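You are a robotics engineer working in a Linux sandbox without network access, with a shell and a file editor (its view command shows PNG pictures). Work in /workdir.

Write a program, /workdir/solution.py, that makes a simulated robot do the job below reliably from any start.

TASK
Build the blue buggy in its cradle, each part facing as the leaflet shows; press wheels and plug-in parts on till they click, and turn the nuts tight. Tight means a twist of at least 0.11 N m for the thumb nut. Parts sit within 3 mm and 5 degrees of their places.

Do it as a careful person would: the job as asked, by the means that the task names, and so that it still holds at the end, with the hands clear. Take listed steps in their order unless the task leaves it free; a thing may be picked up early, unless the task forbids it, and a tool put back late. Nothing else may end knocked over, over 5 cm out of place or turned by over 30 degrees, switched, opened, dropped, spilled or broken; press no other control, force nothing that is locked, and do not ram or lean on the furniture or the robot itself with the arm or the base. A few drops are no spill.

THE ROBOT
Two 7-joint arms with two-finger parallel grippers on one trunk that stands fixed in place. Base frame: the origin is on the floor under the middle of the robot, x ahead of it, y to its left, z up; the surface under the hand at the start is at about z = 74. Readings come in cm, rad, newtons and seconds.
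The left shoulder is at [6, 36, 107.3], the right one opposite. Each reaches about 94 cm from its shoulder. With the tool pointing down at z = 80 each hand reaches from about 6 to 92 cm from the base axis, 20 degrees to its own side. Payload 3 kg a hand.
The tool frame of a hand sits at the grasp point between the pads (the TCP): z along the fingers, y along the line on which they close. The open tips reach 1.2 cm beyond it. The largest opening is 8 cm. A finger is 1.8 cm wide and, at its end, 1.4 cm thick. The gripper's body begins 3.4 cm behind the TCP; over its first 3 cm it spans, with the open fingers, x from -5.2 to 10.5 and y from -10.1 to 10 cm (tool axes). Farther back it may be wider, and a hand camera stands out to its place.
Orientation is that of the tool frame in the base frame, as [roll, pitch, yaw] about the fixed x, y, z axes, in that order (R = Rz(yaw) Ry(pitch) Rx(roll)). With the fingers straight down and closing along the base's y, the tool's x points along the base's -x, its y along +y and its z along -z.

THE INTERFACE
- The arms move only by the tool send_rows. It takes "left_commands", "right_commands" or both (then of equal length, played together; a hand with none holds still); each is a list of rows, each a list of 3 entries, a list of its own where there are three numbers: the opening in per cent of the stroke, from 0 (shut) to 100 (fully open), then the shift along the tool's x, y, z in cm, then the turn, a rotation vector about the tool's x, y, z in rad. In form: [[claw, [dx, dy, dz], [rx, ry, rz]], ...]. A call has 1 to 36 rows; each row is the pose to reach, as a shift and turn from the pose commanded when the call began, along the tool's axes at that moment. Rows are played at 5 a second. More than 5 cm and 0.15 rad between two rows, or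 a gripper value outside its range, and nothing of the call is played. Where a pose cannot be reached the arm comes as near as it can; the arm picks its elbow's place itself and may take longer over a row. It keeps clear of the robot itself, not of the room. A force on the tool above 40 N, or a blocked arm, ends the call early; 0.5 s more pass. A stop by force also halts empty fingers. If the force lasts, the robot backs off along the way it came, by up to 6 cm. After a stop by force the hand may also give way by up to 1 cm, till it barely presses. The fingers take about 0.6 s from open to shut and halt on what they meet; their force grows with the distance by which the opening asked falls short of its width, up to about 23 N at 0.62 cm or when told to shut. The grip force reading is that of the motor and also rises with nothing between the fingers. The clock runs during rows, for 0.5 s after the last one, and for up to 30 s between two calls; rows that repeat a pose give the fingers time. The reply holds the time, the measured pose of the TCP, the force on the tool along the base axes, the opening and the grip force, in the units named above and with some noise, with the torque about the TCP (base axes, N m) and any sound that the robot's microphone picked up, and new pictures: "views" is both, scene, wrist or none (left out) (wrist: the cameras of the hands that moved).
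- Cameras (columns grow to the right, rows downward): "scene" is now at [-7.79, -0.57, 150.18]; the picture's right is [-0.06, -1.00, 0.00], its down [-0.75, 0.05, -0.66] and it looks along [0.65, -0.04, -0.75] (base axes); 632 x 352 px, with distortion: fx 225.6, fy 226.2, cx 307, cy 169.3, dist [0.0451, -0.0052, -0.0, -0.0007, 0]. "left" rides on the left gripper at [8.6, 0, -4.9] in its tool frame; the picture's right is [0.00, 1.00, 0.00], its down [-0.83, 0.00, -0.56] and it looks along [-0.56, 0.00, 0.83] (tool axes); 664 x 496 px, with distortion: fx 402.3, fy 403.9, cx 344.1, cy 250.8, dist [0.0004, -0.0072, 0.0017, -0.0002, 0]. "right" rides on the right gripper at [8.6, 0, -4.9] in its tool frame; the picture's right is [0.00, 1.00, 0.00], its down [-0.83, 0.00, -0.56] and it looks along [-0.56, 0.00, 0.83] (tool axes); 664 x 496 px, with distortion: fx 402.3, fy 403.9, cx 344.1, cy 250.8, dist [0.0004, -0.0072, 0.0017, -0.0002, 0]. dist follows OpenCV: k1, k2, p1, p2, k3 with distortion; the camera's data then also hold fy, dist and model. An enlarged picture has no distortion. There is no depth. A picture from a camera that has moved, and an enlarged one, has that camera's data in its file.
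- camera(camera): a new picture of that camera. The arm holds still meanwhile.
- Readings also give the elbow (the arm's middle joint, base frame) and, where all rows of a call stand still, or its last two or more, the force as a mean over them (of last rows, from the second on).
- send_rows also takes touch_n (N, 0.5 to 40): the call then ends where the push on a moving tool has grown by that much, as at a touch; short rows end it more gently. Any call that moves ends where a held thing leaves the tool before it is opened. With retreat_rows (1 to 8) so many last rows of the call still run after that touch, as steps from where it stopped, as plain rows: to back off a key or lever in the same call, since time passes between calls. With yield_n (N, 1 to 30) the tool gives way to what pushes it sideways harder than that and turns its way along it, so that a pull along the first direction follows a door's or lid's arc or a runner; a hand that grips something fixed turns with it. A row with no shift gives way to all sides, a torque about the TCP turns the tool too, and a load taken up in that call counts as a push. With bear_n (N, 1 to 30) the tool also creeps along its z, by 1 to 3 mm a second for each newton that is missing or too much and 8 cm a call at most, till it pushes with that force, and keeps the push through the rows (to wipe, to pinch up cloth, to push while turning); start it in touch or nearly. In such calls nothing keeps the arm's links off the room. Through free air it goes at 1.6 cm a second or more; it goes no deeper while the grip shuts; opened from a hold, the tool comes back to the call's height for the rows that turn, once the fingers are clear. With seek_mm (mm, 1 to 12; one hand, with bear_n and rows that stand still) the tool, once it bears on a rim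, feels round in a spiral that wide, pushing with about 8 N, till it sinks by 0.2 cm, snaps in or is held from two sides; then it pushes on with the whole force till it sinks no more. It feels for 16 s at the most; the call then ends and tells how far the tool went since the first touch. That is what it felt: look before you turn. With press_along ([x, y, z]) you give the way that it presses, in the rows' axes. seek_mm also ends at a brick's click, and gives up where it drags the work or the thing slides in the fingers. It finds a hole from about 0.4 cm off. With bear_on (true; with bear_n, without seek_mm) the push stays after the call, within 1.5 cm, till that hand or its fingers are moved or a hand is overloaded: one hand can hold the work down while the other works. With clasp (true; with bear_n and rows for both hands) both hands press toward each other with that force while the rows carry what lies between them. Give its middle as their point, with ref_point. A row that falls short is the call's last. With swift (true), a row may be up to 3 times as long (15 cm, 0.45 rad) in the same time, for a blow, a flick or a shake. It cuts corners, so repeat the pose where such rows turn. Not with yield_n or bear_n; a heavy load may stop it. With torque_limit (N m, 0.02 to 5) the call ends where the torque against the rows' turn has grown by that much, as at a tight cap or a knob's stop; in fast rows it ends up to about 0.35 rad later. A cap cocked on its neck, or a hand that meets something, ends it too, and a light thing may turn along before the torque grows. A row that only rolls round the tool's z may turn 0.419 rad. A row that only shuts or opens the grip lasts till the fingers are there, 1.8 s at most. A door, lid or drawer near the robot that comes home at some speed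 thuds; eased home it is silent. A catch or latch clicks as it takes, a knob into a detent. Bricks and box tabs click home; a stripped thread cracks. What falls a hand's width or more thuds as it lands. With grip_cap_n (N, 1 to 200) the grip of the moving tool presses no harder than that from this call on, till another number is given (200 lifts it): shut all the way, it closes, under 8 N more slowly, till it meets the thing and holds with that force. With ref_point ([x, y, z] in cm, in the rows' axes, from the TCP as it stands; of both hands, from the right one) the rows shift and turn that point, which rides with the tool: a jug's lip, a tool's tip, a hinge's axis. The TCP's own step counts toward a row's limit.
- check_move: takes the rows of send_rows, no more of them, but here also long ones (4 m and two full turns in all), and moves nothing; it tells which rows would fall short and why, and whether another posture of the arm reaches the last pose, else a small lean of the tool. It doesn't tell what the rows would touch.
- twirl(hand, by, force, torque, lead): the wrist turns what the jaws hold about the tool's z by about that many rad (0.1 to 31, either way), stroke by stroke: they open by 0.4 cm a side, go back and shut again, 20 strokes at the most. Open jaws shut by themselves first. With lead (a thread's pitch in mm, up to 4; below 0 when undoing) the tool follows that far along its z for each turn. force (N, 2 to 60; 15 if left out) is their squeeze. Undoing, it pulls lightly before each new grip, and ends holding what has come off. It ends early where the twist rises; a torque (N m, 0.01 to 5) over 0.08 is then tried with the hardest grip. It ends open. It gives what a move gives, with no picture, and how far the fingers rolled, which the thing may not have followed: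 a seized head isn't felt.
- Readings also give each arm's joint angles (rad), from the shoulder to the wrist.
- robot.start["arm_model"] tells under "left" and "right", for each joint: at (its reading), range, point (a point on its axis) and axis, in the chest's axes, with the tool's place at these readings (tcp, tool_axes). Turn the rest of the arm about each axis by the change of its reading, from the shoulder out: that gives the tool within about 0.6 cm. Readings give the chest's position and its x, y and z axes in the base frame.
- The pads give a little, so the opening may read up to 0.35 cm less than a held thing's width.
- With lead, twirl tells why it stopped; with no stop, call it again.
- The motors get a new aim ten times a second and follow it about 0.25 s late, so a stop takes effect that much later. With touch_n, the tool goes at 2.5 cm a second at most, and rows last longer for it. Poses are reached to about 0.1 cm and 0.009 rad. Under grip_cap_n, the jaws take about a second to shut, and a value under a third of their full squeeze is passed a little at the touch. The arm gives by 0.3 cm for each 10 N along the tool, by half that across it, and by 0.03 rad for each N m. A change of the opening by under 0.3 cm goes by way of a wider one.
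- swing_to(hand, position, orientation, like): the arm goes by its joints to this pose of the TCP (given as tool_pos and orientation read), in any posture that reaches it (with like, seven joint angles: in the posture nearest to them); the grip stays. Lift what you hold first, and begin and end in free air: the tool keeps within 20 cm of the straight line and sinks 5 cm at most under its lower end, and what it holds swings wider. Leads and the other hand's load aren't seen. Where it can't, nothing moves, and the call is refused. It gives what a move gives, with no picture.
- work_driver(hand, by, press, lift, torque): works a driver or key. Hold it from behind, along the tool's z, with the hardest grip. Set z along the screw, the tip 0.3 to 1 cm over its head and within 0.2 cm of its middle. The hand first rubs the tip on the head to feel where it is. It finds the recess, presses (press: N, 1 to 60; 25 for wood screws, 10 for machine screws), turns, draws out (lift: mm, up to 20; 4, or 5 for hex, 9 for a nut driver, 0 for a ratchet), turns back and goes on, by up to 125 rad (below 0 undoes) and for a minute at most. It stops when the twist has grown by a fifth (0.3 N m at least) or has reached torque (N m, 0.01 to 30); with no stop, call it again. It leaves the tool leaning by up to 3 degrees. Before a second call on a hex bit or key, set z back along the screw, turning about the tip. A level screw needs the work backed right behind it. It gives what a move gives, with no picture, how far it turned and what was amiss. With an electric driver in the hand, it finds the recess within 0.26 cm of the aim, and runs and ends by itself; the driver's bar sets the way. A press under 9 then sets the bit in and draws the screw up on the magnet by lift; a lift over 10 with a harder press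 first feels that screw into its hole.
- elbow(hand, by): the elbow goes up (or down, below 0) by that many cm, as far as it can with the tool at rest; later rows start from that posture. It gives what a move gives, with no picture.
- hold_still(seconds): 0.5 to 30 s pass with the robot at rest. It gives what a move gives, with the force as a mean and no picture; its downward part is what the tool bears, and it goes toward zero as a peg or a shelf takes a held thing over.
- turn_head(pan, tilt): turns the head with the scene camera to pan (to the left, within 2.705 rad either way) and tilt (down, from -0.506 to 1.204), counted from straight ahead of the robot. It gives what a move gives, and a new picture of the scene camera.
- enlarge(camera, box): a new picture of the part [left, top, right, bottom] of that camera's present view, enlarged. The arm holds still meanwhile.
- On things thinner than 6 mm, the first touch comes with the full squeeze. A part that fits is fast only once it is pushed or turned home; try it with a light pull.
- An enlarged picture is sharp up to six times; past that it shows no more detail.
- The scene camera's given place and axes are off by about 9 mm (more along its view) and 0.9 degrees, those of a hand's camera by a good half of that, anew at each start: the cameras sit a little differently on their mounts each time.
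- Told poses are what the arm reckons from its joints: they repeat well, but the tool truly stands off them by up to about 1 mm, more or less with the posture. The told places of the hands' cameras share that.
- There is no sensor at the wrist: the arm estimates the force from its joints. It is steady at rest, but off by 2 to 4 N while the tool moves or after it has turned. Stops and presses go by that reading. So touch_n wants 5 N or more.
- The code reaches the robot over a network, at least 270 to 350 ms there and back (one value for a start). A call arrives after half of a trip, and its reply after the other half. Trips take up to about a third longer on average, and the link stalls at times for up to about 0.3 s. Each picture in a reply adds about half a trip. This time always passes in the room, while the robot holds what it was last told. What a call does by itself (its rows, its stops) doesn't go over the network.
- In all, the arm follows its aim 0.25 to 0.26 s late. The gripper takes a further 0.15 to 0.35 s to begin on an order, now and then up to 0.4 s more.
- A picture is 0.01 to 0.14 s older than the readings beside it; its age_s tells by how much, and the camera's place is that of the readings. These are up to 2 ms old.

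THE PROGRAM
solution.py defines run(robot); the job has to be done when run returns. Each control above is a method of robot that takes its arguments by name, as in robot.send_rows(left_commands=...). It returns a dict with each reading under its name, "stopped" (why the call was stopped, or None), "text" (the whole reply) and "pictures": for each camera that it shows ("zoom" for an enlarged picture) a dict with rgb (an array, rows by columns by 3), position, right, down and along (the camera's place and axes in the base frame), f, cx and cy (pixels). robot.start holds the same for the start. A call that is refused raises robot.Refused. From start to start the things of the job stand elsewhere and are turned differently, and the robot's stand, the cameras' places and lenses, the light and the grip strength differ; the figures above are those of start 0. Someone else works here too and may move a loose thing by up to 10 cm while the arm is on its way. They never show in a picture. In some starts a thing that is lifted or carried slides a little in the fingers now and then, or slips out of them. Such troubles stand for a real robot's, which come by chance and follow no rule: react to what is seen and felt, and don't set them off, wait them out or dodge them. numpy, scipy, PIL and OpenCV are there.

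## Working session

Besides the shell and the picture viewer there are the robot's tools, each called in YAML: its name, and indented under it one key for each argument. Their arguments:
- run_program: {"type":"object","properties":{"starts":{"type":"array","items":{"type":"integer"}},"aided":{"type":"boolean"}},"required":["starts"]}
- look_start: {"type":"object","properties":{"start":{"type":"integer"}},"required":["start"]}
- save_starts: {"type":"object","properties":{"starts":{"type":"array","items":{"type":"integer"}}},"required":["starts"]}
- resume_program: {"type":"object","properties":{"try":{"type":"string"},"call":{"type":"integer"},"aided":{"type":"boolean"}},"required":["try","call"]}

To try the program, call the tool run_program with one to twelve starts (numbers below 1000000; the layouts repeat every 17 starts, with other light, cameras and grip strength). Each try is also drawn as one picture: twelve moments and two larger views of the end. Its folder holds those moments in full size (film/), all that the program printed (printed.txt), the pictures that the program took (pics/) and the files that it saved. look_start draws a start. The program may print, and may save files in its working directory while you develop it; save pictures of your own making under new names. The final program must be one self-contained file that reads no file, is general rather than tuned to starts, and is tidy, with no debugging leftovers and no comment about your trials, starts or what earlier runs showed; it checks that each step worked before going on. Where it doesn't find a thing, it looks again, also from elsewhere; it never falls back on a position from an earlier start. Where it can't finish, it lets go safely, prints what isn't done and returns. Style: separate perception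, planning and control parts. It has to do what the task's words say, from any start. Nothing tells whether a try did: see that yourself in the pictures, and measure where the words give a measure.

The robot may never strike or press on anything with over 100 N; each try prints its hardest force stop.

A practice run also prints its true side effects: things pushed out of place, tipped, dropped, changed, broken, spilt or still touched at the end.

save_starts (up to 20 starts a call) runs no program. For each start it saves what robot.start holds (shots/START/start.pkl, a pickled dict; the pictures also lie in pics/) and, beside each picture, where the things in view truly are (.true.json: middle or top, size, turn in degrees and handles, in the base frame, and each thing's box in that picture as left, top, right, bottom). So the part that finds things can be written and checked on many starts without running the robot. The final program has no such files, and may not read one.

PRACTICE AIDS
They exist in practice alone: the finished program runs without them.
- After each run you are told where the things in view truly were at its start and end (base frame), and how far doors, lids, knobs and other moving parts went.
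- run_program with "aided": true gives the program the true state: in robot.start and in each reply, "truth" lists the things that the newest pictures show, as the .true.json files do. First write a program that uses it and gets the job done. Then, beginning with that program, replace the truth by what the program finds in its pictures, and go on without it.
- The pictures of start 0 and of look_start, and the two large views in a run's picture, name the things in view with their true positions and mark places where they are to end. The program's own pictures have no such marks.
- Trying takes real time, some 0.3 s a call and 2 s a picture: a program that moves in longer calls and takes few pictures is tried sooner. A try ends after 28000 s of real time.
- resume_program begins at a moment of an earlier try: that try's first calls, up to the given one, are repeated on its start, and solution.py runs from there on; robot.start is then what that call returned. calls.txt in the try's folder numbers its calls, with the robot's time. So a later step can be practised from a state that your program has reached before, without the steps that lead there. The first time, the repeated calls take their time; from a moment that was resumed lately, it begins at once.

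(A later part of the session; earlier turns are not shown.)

```bash
cd /workdir && ls -la . src dev runs && cat src/a_geometry.py
```

```text
.:
total 40
drwxr-xr-x  8 agent agent 4096 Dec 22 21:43 .
drwxr-xr-x 22 root  root  4096 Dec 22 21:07 ..
drwxr-xr-x  3 agent agent 4096 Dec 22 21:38 dev
drwxr-xr-x  2 agent agent 4096 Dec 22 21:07 pics
drwxr-xr-x 22 agent agent 4096 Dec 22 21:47 runs
drwxr-xr-x 19 agent agent 4096 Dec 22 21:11 shots
-rw-r--r--  1 agent agent 1901 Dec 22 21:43 solution.py
drwxr-xr-x  2 agent agent 4096 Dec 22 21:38 src
drwxr-xr-x  3 agent agent 4096 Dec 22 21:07 start0

dev:
total 8816
drwxr-xr-x 3 agent agent    4096 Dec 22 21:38 .
drwxr-xr-x 8 agent agent    4096 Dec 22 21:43 ..
drwxr-xr-x 2 agent agent    4096 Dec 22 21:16 __pycache__
-rw-r--r-- 1 agent agent    2878 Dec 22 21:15 base.py
-rw-r--r-- 1 agent agent     457 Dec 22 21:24 corr0.pkl
-rw-r--r-- 1 agent agent     457 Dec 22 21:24 corr0b.pkl
-rw-r--r-- 1 agent agent 2855273 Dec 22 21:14 leaflet.png
-rw-r--r-- 1 agent agent 2392038 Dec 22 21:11 m1.png
-rw-r--r-- 1 agent agent 2192436 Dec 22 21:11 m2.png
-rw-r--r-- 1 agent agent    8297 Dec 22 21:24 measure.py
-rw-r--r-- 1 agent agent     853 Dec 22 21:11 mont.py
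-rw-r--r-- 1 agent agent    2182 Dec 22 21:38 poses0.pkl
-rw-r--r-- 1 agent agent     462 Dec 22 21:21 show.py
-rw-r--r-- 1 agent agent    2212 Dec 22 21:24 t1.py
-rw-r--r-- 1 agent agent     609 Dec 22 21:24 t2.py
-rw-r--r-- 1 agent agent    1018 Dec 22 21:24 t3.py
-rw-r--r-- 1 agent agent     519 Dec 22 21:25 t4.py
-rw-r--r-- 1 agent agent     848 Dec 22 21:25 t5.py
-rw-r--r-- 1 agent agent    1562 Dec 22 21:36 t6.py
-rw-r--r-- 1 agent agent     928 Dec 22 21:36 t7.py
-rw-r--r-- 1 agent agent    2086 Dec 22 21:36 t8.py
-rw-r--r-- 1 agent agent     957 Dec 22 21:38 t9.py
-rw-r--r-- 1 agent agent  339775 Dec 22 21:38 v.png
-rw-r--r-- 1 agent agent 1152630 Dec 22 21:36 v2.png

runs:
total 88
drwxr-xr-x 22 agent agent 4096 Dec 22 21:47 .
drwxr-xr-x  8 agent agent 4096 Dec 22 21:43 ..
drwxr-xr-x  4 agent agent 4096 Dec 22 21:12 002_start0
drwxr-xr-x  4 agent agent 4096 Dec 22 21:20 003_start0
drwxr-xr-x  4 agent agent 4096 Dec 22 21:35 004_start0
drwxr-xr-x  4 agent agent 4096 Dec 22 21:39 005_start1
drwxr-xr-x  4 agent agent 4096 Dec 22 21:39 005_start13
drwxr-xr-x  4 agent agent 4096 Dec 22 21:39 005_start7
drwxr-xr-x  4 agent agent 4096 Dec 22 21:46 006_start0
drwxr-xr-x  4 agent agent 4096 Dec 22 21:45 006_start10
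drwxr-xr-x  4 agent agent 4096 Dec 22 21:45 006_start11
drwxr-xr-x  4 agent agent 4096 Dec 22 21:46 006_start12
drwxr-xr-x  4 agent agent 4096 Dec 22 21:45 006_start14
drwxr-xr-x  4 agent agent 4096 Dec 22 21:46 006_start2
drwxr-xr-x  4 agent agent 4096 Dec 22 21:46 006_start3
drwxr-xr-x  4 agent agent 4096 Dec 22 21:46 006_start4
drwxr-xr-x  4 agent agent 4096 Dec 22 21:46 006_start5
drwxr-xr-x  4 agent agent 4096 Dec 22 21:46 006_start6
drwxr-xr-x  4 agent agent 4096 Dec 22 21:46 006_start8
drwxr-xr-x  4 agent agent 4096 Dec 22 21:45 006_start9
drwxr-xr-x  4 agent agent 4096 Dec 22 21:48 007_start15
drwxr-xr-x  4 agent agent 4096 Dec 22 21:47 007_start16

src:
total 32
drwxr-xr-x 2 agent agent 4096 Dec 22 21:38 .
drwxr-xr-x 8 agent agent 4096 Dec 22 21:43 ..
-rw-r--r-- 1 agent agent 9310 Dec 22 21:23 a_geometry.py
-rw-r--r-- 1 agent agent 3590 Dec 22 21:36 b_kit.py
-rw-r--r-- 1 agent agent 4342 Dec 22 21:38 d_kinematics.py
"""Builds the blue buggy in its cradle, in the order of the leaflet.

Lengths are in cm, angles in rad, and a pose is a 4 x 4 matrix. The file has five parts:
geometry, the kit (shapes and places of the parts), perception, planning and control.
"""
import itertools
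from dataclasses import dataclass, field

import cv2
import numpy as np
from scipy.spatial.transform import Rotation

# ======================================================================================
# Geometry
# ======================================================================================

X, Y, Z = np.eye(3)
DEG = np.pi / 180


def unit(v):
    v = np.asarray(v, float)
    return v / (np.linalg.norm(v, axis=-1, keepdims=True) + 1e-12)


def dot(a, b):
    return np.einsum('...i,...i->...', a, b)


def pose(rotation=np.eye(3), position=(0, 0, 0)):
    T = np.eye(4)
    T[:3, :3], T[:3, 3] = rotation, position
    return T


def shift(vector):
    return pose(position=vector)


def turn(rotvec):
    return pose(cv2.Rodrigues(np.asarray(rotvec, float))[0])


def inverse(T):
    return pose(T[:3, :3].T, -T[:3, :3].T @ T[:3, 3])


def apply(T, points):
    return np.asarray(points) @ T[:3, :3].T + T[:3, 3]


def rotvec_of(T):
    return Rotation.from_matrix(T[:3, :3]).as_rotvec()


def nudged(T, step):
    """T shifted by step[:3] and turned about its own origin by step[3:], in the outer axes."""
    return pose(turn(step[3:])[:3, :3] @ T[:3, :3], T[:3, 3] + step[:3])


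def step_between(A, B):
    """The step for which nudged(A, step) is B."""
    return np.r_[B[:3, 3] - A[:3, 3], rotvec_of(B[:3, :3] @ A[:3, :3].T)]


def apart(A, B):
    """The distance and the angle between two poses."""
    step = step_between(A, B)
    return np.linalg.norm(step[:3]), np.linalg.norm(step[3:])


def aligning(a, b):
    """The rotation vector of the least turn that takes direction a to direction b."""
    normal = np.cross(a, b)
    return unit(normal) * np.arctan2(np.linalg.norm(normal), a @ b)


@dataclass
class Solid:
    """A block, or with an axis the rod inside that block, in one paint."""
    low: np.ndarray
    high: np.ndarray
    paint: str
    axis: int = -1
    fillet: float = 0.0
    outlined: bool = True

    def edges(self, spacing):
        """Rows of point, tangent, the two normals that meet there, and radius of rounding."""
        middle, half = (self.low + self.high) / 2, (self.high - self.low) / 2
        for k in range(3) if self.axis < 0 else [self.axis]:
            along, u, v = np.roll(np.eye(3), -k, 0)
            radius = self.fillet if self.axis < 0 else half @ u
            count = int(round(2 * (half[k] - self.fillet) / spacing))
            for a, b, i in itertools.product((u, -u), (v, -v), range(count)):
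                offset = along * (half[k] - self.fillet) * ((2 * i + 1) / count - 1)
                yield np.r_[middle + (a + b) * (half - radius) + offset, along, a, b, radius]
            if self.axis >= 0:
                count = max(10, int(2 * np.pi * radius / spacing))
                for end, angle in itertools.product((along, -along), np.arange(count) * 2 * np.pi / count):
                    out = u * np.cos(angle) + v * np.sin(angle)
                    point = middle + out * (radius - self.fillet) + end * (half[k] - self.fillet)
                    yield np.r_[point, np.cross(along, out), out, end, self.fillet]

    def patches(self, spacing):
        """Rows of point, normal and area that cover the surface."""
        middle, half = (self.low + self.high) / 2, (self.high - self.low) / 2
        counts = np.ceil(2 * half / spacing).astype(int)
        ticks = [h * ((2 * np.arange(n) + 1) / n - 1) for h, n in zip(half, counts)]
        cell = 2 * half / counts
        for k in range(3) if self.axis < 0 else [self.axis]:
            along, u, v = np.roll(np.eye(3), -k, 0)
            i, j = (k + 1) % 3, (k + 2) % 3
            for end, a, b in itertools.product((along, -along), ticks[i], ticks[j]):
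                if self.axis < 0 or np.hypot(a, b) < half[i]:
                    yield np.r_[middle + end * half[k] + a * u + b * v, end, cell[i] * cell[j]]
            if self.axis >= 0:
                count = max(6, int(2 * np.pi * half[i] / spacing))
                for c, angle in itertools.product(ticks[k], np.arange(count) * 2 * np.pi / count):
                    out = u * np.cos(angle) + v * np.sin(angle)
                    yield np.r_[middle + out * half[i] + c * along, out, cell[k] * 2 * np.pi * half[i] / count]


def span(extent):
    """A pair of bounds, from such a pair or from a half width about zero."""
    return sorted(extent) if np.ndim(extent) else (-extent, extent)


def block(x, y, z, paint, **options):
    low, high = np.array([span(x), span(y), span(z)], float).T
    return Solid(low, high, paint, **options)


def rod(x, y, z, radius, paint, **options):
    """A rod along the one coordinate that is given as a pair of bounds."""
    axis = [np.ndim(c) for c in (x, y, z)].index(1)
    bounds = [c if np.ndim(c) else (c - radius, c + radius) for c in (x, y, z)]
    return block(*bounds, paint, axis=axis, **options)


class Shape:
    """A rigid set of solids, with samples of its edges and its surface."""

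    def __init__(self, solids, spacing=None):
        self.solids = solids
        low, high = np.array([s.low for s in solids]), np.array([s.high for s in solids])
        self.middles, self.halves = (low + high) / 2, (high - low) / 2
        self.low, self.high = low.min(0), high.max(0)
        self.middle, self.radius = (self.low + self.high) / 2, np.linalg.norm(self.high - self.low) / 2
        self.corners = np.array(list(itertools.product(*zip(self.low, self.high))))
        self.paints = np.array([PAINT_NAMES.index(s.paint) for s in solids])
        self.rods = np.flatnonzero([s.axis >= 0 for s in solids])
        self.across = np.array([np.arange(3) != solids[i].axis for i in self.rods], float).reshape(-1, 3)
        self.rod_radii = dot(self.halves[self.rods], self.across) / 2
        if spacing:
            self.edges = np.array([np.r_[row, i] for i, s in enumerate(solids) if s.outlined
                                   for row in s.edges(spacing)])
            patches = np.array([np.r_[row, i] for i, s in enumerate(solids) for row in s.patches(spacing)])
            self.patches = patches[self.distance(patches[:, :3] + 0.005 * patches[:, 3:6]) > 0]

    def distance(self, points):
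        """Signed distance of points from the surface."""
        offset = np.abs(points[:, None] - self.middles)
        beyond = offset - self.halves
        if len(self.rods):
            radial = np.sqrt(dot(offset[:, self.rods] ** 2, self.across)) - self.rod_radii
            axial = dot(beyond[:, self.rods], 1 - self.across)
            beyond[:, self.rods] = np.stack([radial, axial, np.minimum(axial, 0) - 1e3], -1)
        outside = np.maximum(beyond, 0)
        return (np.sqrt(dot(outside, outside)) + np.minimum(beyond.max(-1), 0)).min(1)

    def cast(self, eye, rays):
        """How far each ray from eye goes till it meets each solid (infinite for a miss)."""
        origin = eye - self.middles
        slope = 1 / np.where(np.abs(rays) < 1e-9, 1e-9, rays)
        enter, leave = np.full((2, len(rays), len(origin)), [[[0.0]], [[np.inf]]])
        for k in range(3):
            middle, half = np.outer(slope[:, k], -origin[:, k]), np.outer(np.abs(slope[:, k]), self.halves[:, k])
            enter, leave = np.maximum(enter, middle - half), np.minimum(leave, middle + half)
        if len(self.rods):
            flat = origin[self.rods] * self.across
            a, b = rays ** 2 @ self.across.T + 1e-12, rays @ flat.T
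            square = b * b - a * (dot(flat, flat) - self.rod_radii ** 2)
            root = np.sqrt(np.abs(square)) * np.sign(square)
            enter[:, self.rods] = np.maximum(enter[:, self.rods], (-b - root) / a)
            leave[:, self.rods] = np.minimum(leave[:, self.rods], (-b + root) / a)
        return np.where(enter < leave, enter, np.inf)


@dataclass(eq=False)
class Body:
    """A shape at a pose."""
    shape: Shape
    pose: np.ndarray

    @property
    def middle(self):
        return apply(self.pose, self.shape.middle)

    @property
    def corners(self):
        return apply(self.pose, self.shape.corners)

    @property
    def skin(self):
        return apply(self.pose, self.shape.patches[:, :3])

    def distance(self, points):
        return self.shape.distance((points - self.pose[:3, 3]) @ self.pose[:3, :3])

    def cast(self, eye, rays):
        return self.shape.cast((eye - self.pose[:3, 3]) @ self.pose[:3, :3], rays @ self.pose[:3, :3])


def first_hits(bodies, eye, rays):
    """The depth and the paint of what each ray from eye meets first (paint -1 for nothing)."""
    depth, paint = np.full(len(rays), np.inf), np.full(len(rays), -1)
    for body in bodies:
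        towards = body.middle - eye
        near = np.flatnonzero(towards @ towards - (rays @ towards) ** 2 < body.shape.radius ** 2)
        if len(near):
            depths = body.cast(eye, rays[near])
            first, least = depths.argmin(1), depths.min(1)
            nearer = least < depth[near]
            depth[near[nearer]], paint[near[nearer]] = least[nearer], body.shape.paints[first[nearer]]
    return depth, paint
```

```bash
cd /workdir && cat src/b_kit.py src/d_kinematics.py && cat dev/base.py dev/show.py dev/mont.py && cat solution.py
```

```text
# ======================================================================================
# The kit
# ======================================================================================

PAINTS = {k: 0 for k in 'mat wood blue black white yellow brass green red teal steel sky'.split()}
PAINT_NAMES = list(PAINTS)
SIDES = (1, -1)
POSTS = [(x, y) for x in (5.8, -5.8) for y in (3.6, -3.6)]

CHASSIS = Shape(
    [block(7, 4.8, (-0.4, 0), 'blue', fillet=0.08), block((-6.2, -5.55), 0.3, (0, 0.02), 'white', outlined=False)]
    + [rod(x, y, (-0.2, 5.2), 0.22, 'steel', fillet=0.15) for x, y in POSTS]
    + [solid for s in SIDES for solid in (
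        block(4.91, (1.26 * s, 1.5 * s), (0, 0.8), 'black'),
        block((4.66 * s, 4.91 * s), 1.5, (0, 0.8), 'black'),
        block((-4.0, -0.1), (2.27 * s, 2.57 * s), (0, 1.4), 'black'),
        block((-4.0, -0.1), (4.58 * s, 4.8 * s), (0, 0.6), 'black'),
        block((-4.26, -3.96), (2.27 * s, 4.8 * s), (0, 0.9), 'black'),
        block((2.55, 2.85), (2.27 * s, 4.8 * s), (0, 0.9), 'black'))], 0.5)
DECK = Shape(
    [block(7, 4.8, (-0.4, 0), 'blue', fillet=0.06), block((-3.8, -3.35), 0.25, (0, 0.02), 'white', outlined=False),
     block((-0.9, 2.9), 0.7, (0, 0.5), 'black'), block((-0.5, 2.5), 0.4, (0.5, 1.1), 'black'),
     block((-6.1, -5.5), 1, (0, 0.6), 'black')]
    + [block((-1.8, 1.8), (4.0 * s, 4.4 * s), (0, 0.6), 'black') for s in SIDES]
    + [block((-4.2, 1.6), (2.8 * s, 4.2 * s), (-2, -0.4), 'black') for s in SIDES]
    + [rod(x, y, (0, 0.005), 0.29, 'black') for x, y in POSTS], 0.5)
MOTOR = Shape(
    [block((-3.2, 0.6), 0.95, 1.1, 'yellow', fillet=0.2), block((0.6, 2.7), 0.8, 1, 'steel', fillet=0.45),
     block((2.7, 3.2), 0.7, 0.9, 'black', fillet=0.2),
     rod(-2.1, (0.95, 1.35), 0, 0.43, 'yellow'), rod(-2.1, (1.25, 2.15), 0, 0.27, 'white', fillet=0.1)], 0.3)
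BATTERY = Shape([block(4.6, 1.2, 1.65, 'white', fillet=0.25)], 0.5)
SPACER = Shape([rod(0, 0, (-1.9, 1.9), 0.6, 'white'), rod(0, 0, (-1.905, 1.905), 0.27, 'black')], 0.2)
NUT = Shape([rod(0, 0, (0.3, 1.2), 1, 'brass'), rod(0, 0, (0, 0.3), 0.55, 'brass'), rod(0, 0, (-0.005, 1.205), 0.28, 'black')], 0.2)
WHEEL = Shape([rod(0, 0, (0.4, 1.4), 2.9, 'black'), rod(0, 0, (0.395, 1.405), 2.4, 'yellow'),
               rod(0, 0, (1, 1.41), 0.6, 'black'), rod(0, 0, (0, 0.4), 0.6, 'yellow')], 0.35)
COMPUTER = Shape(
    [block(3.3, 2.1, (0.8, 0.96), 'green'), block((1.95, 3.25), 0.7, (0.96, 1.7), 'steel'),
     block((-1.8, 1.0), 0.6, (0.96, 1.4), 'black'), block((-1.5, 0.7), 0.3, (1.4, 2.0), 'black'),
     block((-3, -2.1), 0.55, (0.96, 1.1), 'black'), block(1.8, 0.7, (0.1, 0.8), 'black')]
    + [block((-3.1, 1.9), (1.82 * s, 2.1 * s), (0.96, 1.8), 'black') for s in SIDES]
    + [rod(2.9 * a, 1.7 * b, (0, 0.8), 0.21, 'brass') for a in SIDES for b in SIDES], 0.3)
DRIVER = Shape(
    [block(2.2, 1.7, (0.8, 0.96), 'red'), block((-2.05, -1.35), 1.2, (0.96, 1.8), 'sky'),
     block(0.8, 0.8, (0.96, 2.3), 'steel'), block(1.38, 0.58, (0, 0.8), 'black')]
    + [rod(1.6, 0.9 * s, (0.96, 1.7), 0.32, 'black') for s in SIDES], 0.25)
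SENSOR = Shape(
    [block(0.45, 2.2, (0.8, 2.9), 'teal', fillet=0.1), block(0.58, 1.28, (0, 0.8), 'black')]
    + [solid for s in SIDES for solid in (rod((-1.05, -0.45), 1.25 * s, 1.85, 0.75, 'steel'),
                                          rod((-1.06, -1), 1.25 * s, 1.85, 0.6, 'black'))], 0.25)
STRIP = Shape(
    [block(2.8, 0.5, (0.8, 1.4), 'white', fillet=0.12), block(2.08, 0.48, (0, 0.8), 'white')]
    + [block((x - 0.25, x + 0.25), 0.25, (1.4, 1.43), 'yellow') for x in (-2.1, -0.7, 0.7, 2.1)], 0.25)


# ======================================================================================
# Planning
# ======================================================================================

class Linkage:
    """The kinematics of one arm. It prefers postures with the elbow straight up."""

    MARGIN = 0.1

    def __init__(self, start, hand):
        model = start['arm_model'][hand]
        chest = pose(np.transpose(start['chest axes']), start['chest position'])
        self.zero = np.array(model['at'])
        self.lowest, self.highest = np.transpose(model['range']) + [[self.MARGIN], [-self.MARGIN]]
        self.points = apply(chest, model['point'])
        self.axes = unit(model['axis']) @ chest[:3, :3].T
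        self.tool = chest @ pose(np.transpose(model['tool_axes']), model['tcp'])

    def forward(self, joints):
        """Tool poses, joint points and joint axes for rows of joint angles."""
        R, p = np.tile(np.eye(3), (len(joints), 1, 1)), np.zeros((len(joints), 3))
        points, axes = [], []
        for point, axis, angle in zip(self.points, self.axes, (joints - self.zero).T[:, :, None, None]):
            points.append(R @ point + p)
            axes.append(R @ axis)
            K = np.cross(np.eye(3), axis)
            R = R @ (np.eye(3) + np.sin(angle) * K + (1 - np.cos(angle)) * (K @ K))
            p = points[-1] - R @ point
        tools = np.tile(np.eye(4), (len(joints), 1, 1))
        tools[:, :3, :3], tools[:, :3, 3] = R, p
        return tools @ self.tool, np.stack(points, 1), np.stack(axes, 1)

    def descend(self, targets, joints):
        """Joint angles near the given ones that reach the targets, and whether they do."""
        for posture_weight in [4] * 14 + [0.5] * 4 + [0] * 5:
            tools, points, axes = self.forward(joints)
            twist = Rotation.from_matrix(targets[:, :3, :3] @ tools[:, :3, :3].transpose(0, 2, 1)).as_rotvec()
            error = np.c_[targets[:, :3, 3] - tools[:, :3, 3], 25 * twist]
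            J = np.concatenate([np.cross(axes, tools[:, None, :3, 3] - points), 25 * axes], 2)
            pull = posture_weight ** 2 * np.eye(7)[2]
            step = np.linalg.solve(J @ J.transpose(0, 2, 1) + np.diag(pull + 4),
                                   J @ error[:, :, None] - (pull * joints)[:, :, None])[:, :, 0]
            step /= np.maximum(1, np.abs(step).max(1, keepdims=True) / 0.5)
            joints = np.clip(joints + step, self.lowest, self.highest)
        return joints, np.linalg.norm(error, axis=1) < 0.15

    def solve(self, targets):
        """For each tool pose the easiest posture and its strain (infinite where there is none)."""
        targets = np.reshape(targets, (-1, 4, 4))
        guesses = np.tile([[0, 0.3, 0, 2.1, roll, 0.9, 0] for roll in (0, 1.4, -1.4)], (len(targets), 1))
        wanted = np.repeat(targets, 3, 0)
        reach = wanted[:, :3, 3] - 20 * wanted[:, :3, 2] - self.points[0]
        guesses[:, 0] = np.arctan2(reach[:, 1], reach[:, 0]) * self.axes[0, 2]
        tools, _, axes = self.forward(guesses)
        have, want = tools[:, :3, :2].transpose(0, 2, 1), wanted[:, :3, :2].transpose(0, 2, 1)
        spin = np.arctan2(dot(np.cross(have, want).sum(1), axes[:, 6]), dot(have, want).sum(1))
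        middle = (self.lowest + self.highest) / 2
        guesses[:, 6] = (spin - middle[6] + np.pi) % (2 * np.pi) - np.pi + middle[6]
        joints, reached = self.descend(wanted, np.clip(guesses, self.lowest, self.highest))
        room = np.minimum(joints - self.lowest, self.highest - joints)
        strain = (joints ** 2 @ [0, 0, 1, 0, 0.15, 0, 0.03] + 2 * np.maximum(0, 0.35 - room).sum(1)
                  + 3 * np.maximum(0, 0.3 - joints[:, 5]) + 2 * np.maximum(0, 1 - joints[:, 3]))
        strain = np.where(reached, strain, np.inf).reshape(-1, 3)
        return joints.reshape(-1, 3, 7)[np.arange(len(targets)), strain.argmin(1)], strain.min(1)

    def limbs(self, joints):
        """Points along the middle of the arm, from the elbow to the hand, for rows of joint angles."""
        tools, points, _ = self.forward(np.atleast_2d(joints))
        tips, along = tools[:, :3, 3], tools[:, :3, 2]
        forearm = [points[:, 3] + share * (points[:, 4] - points[:, 3]) for share in np.linspace(0, 1, 6)]
        return np.stack(forearm + [tips - back * along for back in (25, 19, 13)], 1)
import numpy as np, pickle, time
from scipy.spatial.transform import Rotation as Rot
def unit(v): v=np.asarray(v,float); return v/np.linalg.norm(v)
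def pose(R=None,p=(0,0,0)):
    T=np.eye(4)
    if R is not None: T[:3,:3]=R
    T[:3,3]=p; return T
def inv(T): return pose(T[:3,:3].T,-T[:3,:3].T@T[:3,3])
def tool(r,h): return pose(Rot.from_euler('xyz',r[h+'_orientation']).as_matrix(),r[h+'_tool_pos'])
def campose(p): return pose(np.c_[p['right'],p['down'],p['along']],p['position'])
def look_pose(target,az,el,dist):
    "camera looks along heading az, down by el; picture's down points forward/up"
    f=np.array([np.cos(az),np.sin(az),0]); z=np.array([0,0,1.])
    a=f*np.cos(el)-z*np.sin(el); d=f*np.sin(el)+z*np.cos(el)
    return pose(np.c_[np.cross(d,a),d,a],np.asarray(target,float)-a*dist)
class Rig:
    def __init__(s,robot):
        s.robot=robot; s.r=robot.start; s.shots=[]
        c,sn=0.8262,0.5635
        s.mount=pose(np.c_[[0,1,0],[-c,0,-sn],[-sn,0,c]],[8.61,0,-4.9]); s.claw={'left':100,'right':100}
    def swing(s,h,T):
        try:
            s.r=s.robot.swing_to(hand=h,position=[float(x) for x in T[:3,3]],orientation=[float(x) for x in Rot.from_matrix(T[:3,:3]).as_euler('xyz')])
            if s.r['stopped']: print('STOP',s.r['stopped'])
            return True
        except s.robot.Refused as e:
            print('refused',h,T[:3,3].round(1),e); return False
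    def rows(s,h,T,v=4,w=0.14):
        D=inv(tool(s.r,h))@T; rv=Rot.from_matrix(D[:3,:3]).as_rotvec()
        n=int(max(1,np.ceil(np.linalg.norm(D[:3,3])/v),np.ceil(np.linalg.norm(rv)/w)))
        return [[s.claw[h],list(D[:3,3]*k/n),list(rv*k/n)] for k in range(1,n+1)]
    def move(s,h,T,v=4,hold=0,**kw):
        rows=s.rows(h,T,v); rows+=rows[-1:]*hold
        s.r=s.robot.send_rows(**{h+'_commands':rows},**kw)
        if s.r['stopped']: print('STOP',s.r['stopped'])
        return s.r
    def grip(s,h,cm,n=2,**kw):
        s.claw[h]=cm/8*100
        s.r=s.robot.send_rows(**{h+'_commands':[[s.claw[h],[0,0,0],[0,0,0]]]*n},**kw); return s.r
    def look(s,h,target,az,el,dist): return s.swing(h,look_pose(target,np.radians(az),np.radians(el),dist)@inv(s.mount))
    def snap(s,h,tag,target=None,rad=None):
        if target is None:
            r=s.robot.camera(camera=h); p=r['pictures'][h]
        else:
            C=tool(s.r,h)@s.mount; q=inv(C)@np.r_[target,1]
            u,v=344+402*q[0]/q[2],250+402*q[1]/q[2]; b=max(402*rad/q[2],42); a=b*664/496
            r=s.robot.enlarge(camera=h,box=[int(max(0,u-a)),int(max(0,v-b)),int(min(664,u+a)),int(min(496,v+b))]); p=r['pictures']['zoom']
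        p=dict(p); p.update(hand=h,tag=tag,tool=tool(s.r,h),q=s.r[h+'_joint angles'],gap=s.r[h+'_finger_gap'],read={k:v for k,v in s.r.items() if k not in('pictures','text')})
        s.shots.append(p); return p
    def save(s,name='shots.pkl'): pickle.dump(s.shots,open(name,'wb'))
import sys,pickle,cv2,numpy as np
sys.path.insert(0,'/workdir/dev')
from mont import mont
def show(S,idx,out='/workdir/dev/v.png',cols=3,scale=1.0,flip=True,gamma=1.0):
    ims=[]
    for i in idx:
        im=S[i]['rgb'][:,:,::-1]
        if flip: im=im[::-1,::-1]
        im=np.ascontiguousarray((255*(im/255.)**gamma).astype(np.uint8))
        cv2.putText(im,f"{i} {S[i].get('tag','')}",(4,18),0,0.6,(0,255,255),1); ims.append(im)
    mont(ims,cols,out,scale)
import cv2, numpy as np, sys
def mont(files, cols, out, scale=1.0, crop=None, label=True):
    ims=[]
    for f in files:
        im=cv2.imread(f) if isinstance(f,str) else f
        if crop: im=im[crop[1]:crop[3],crop[0]:crop[2]]
        if scale!=1: im=cv2.resize(im,None,fx=scale,fy=scale,interpolation=cv2.INTER_CUBIC if scale>1 else cv2.INTER_AREA)
        im=im.copy()
        if label and isinstance(f,str): cv2.putText(im,f[-28:],(3,12),0,0.4,(0,255,255),1)
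        ims.append(im)
    h=max(i.shape[0] for i in ims); w=max(i.shape[1] for i in ims)
    rows=(len(ims)+cols-1)//cols
    M=np.zeros((rows*h,cols*w,3),np.uint8)
    for k,i in enumerate(ims):
        r,c=divmod(k,cols); M[r*h:r*h+i.shape[0],c*w:c*w+i.shape[1]]=i
    cv2.imwrite(out,M)
if __name__=='__main__':
    mont(sys.argv[4:],int(sys.argv[2]),sys.argv[1],float(sys.argv[3]))
import sys,os,time,pickle
for f in ('a_geometry','d_kinematics'): exec(open(f'/workdir/src/{f}.py').read())
sys.path.insert(0,'/workdir/dev')
from base import Rig, look_pose
def run(robot):
    g=Rig(robot); L={h:Linkage(robot.start,h) for h in('left','right')}; t0=time.time()
    def swing(h,T):
        q,c=L[h].solve(T)
        try:
            g.r=robot.swing_to(hand=h,position=T[:3,3].tolist(),orientation=Rotation.from_matrix(T[:3,:3]).as_euler('xyz').tolist(),like=q[0].tolist())
        except robot.Refused as e: print('REFUSED',e,c); return False
        if g.r['stopped']: print(g.r['stopped'])
        log.append((h,c.round(1),q[0].round(2),(g.r[h+'_joint angles']-q[0]).round(2),g.r['clock'],round(time.time()-t0,1))); return True
    log=[]
    p=robot.start['pictures']['scene']; im=p['rgb'].astype(float)
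    m=((im[...,2]>1.5*im[...,0]+10)&(im[...,2]>1.15*im[...,1])).astype(np.uint8); m=cv2.morphologyEx(m,cv2.MORPH_CLOSE,np.ones((3,3)))
    n,lab,st,ce=cv2.connectedComponentsWithStats(m); C=[]
    for i in range(1,n):
        d=p['along']+p['right']*(ce[i,0]-p['cx'])/p['f']+p['down']*(ce[i,1]-p['cy'])/p['f']; w=p['position']+d*(78.4-p['position'][2])/d[2]
        if st[i,4]>200 and w[0]<70 and abs(w[1])<45: C.append(w)
    c=max(C,key=lambda w:w[1]); c[2]=77
    down=pose(np.diag([-1.,1,-1])); park={h:shift([30,38*s,108])@down for h,s in(('left',1),('right',-1))}
    swing('right',park['right'])
    for h,s in(('left',1),('right',-1)):
        for x,y,az,el,d in((0,30,0,62,40),(-3,4,0,75,36),(0,4,28,45,30),(3,0,-140,65,32),(0,8,-80,38,30),(2,30,-120,68,40)):
            if swing(h,look_pose(c+[x,y*s,0],az*s*DEG,el*DEG,d)@inverse(g.mount)): g.snap(h,'survey')
        if h=='left': swing(h,park[h])
    g.shots.append(dict(p,hand='scene',tag='scene',centre=c)); g.save(); pickle.dump(log,open('log.pkl','wb')); print(c.round(1),round(t0%10000),round(time.time()-t0))
```

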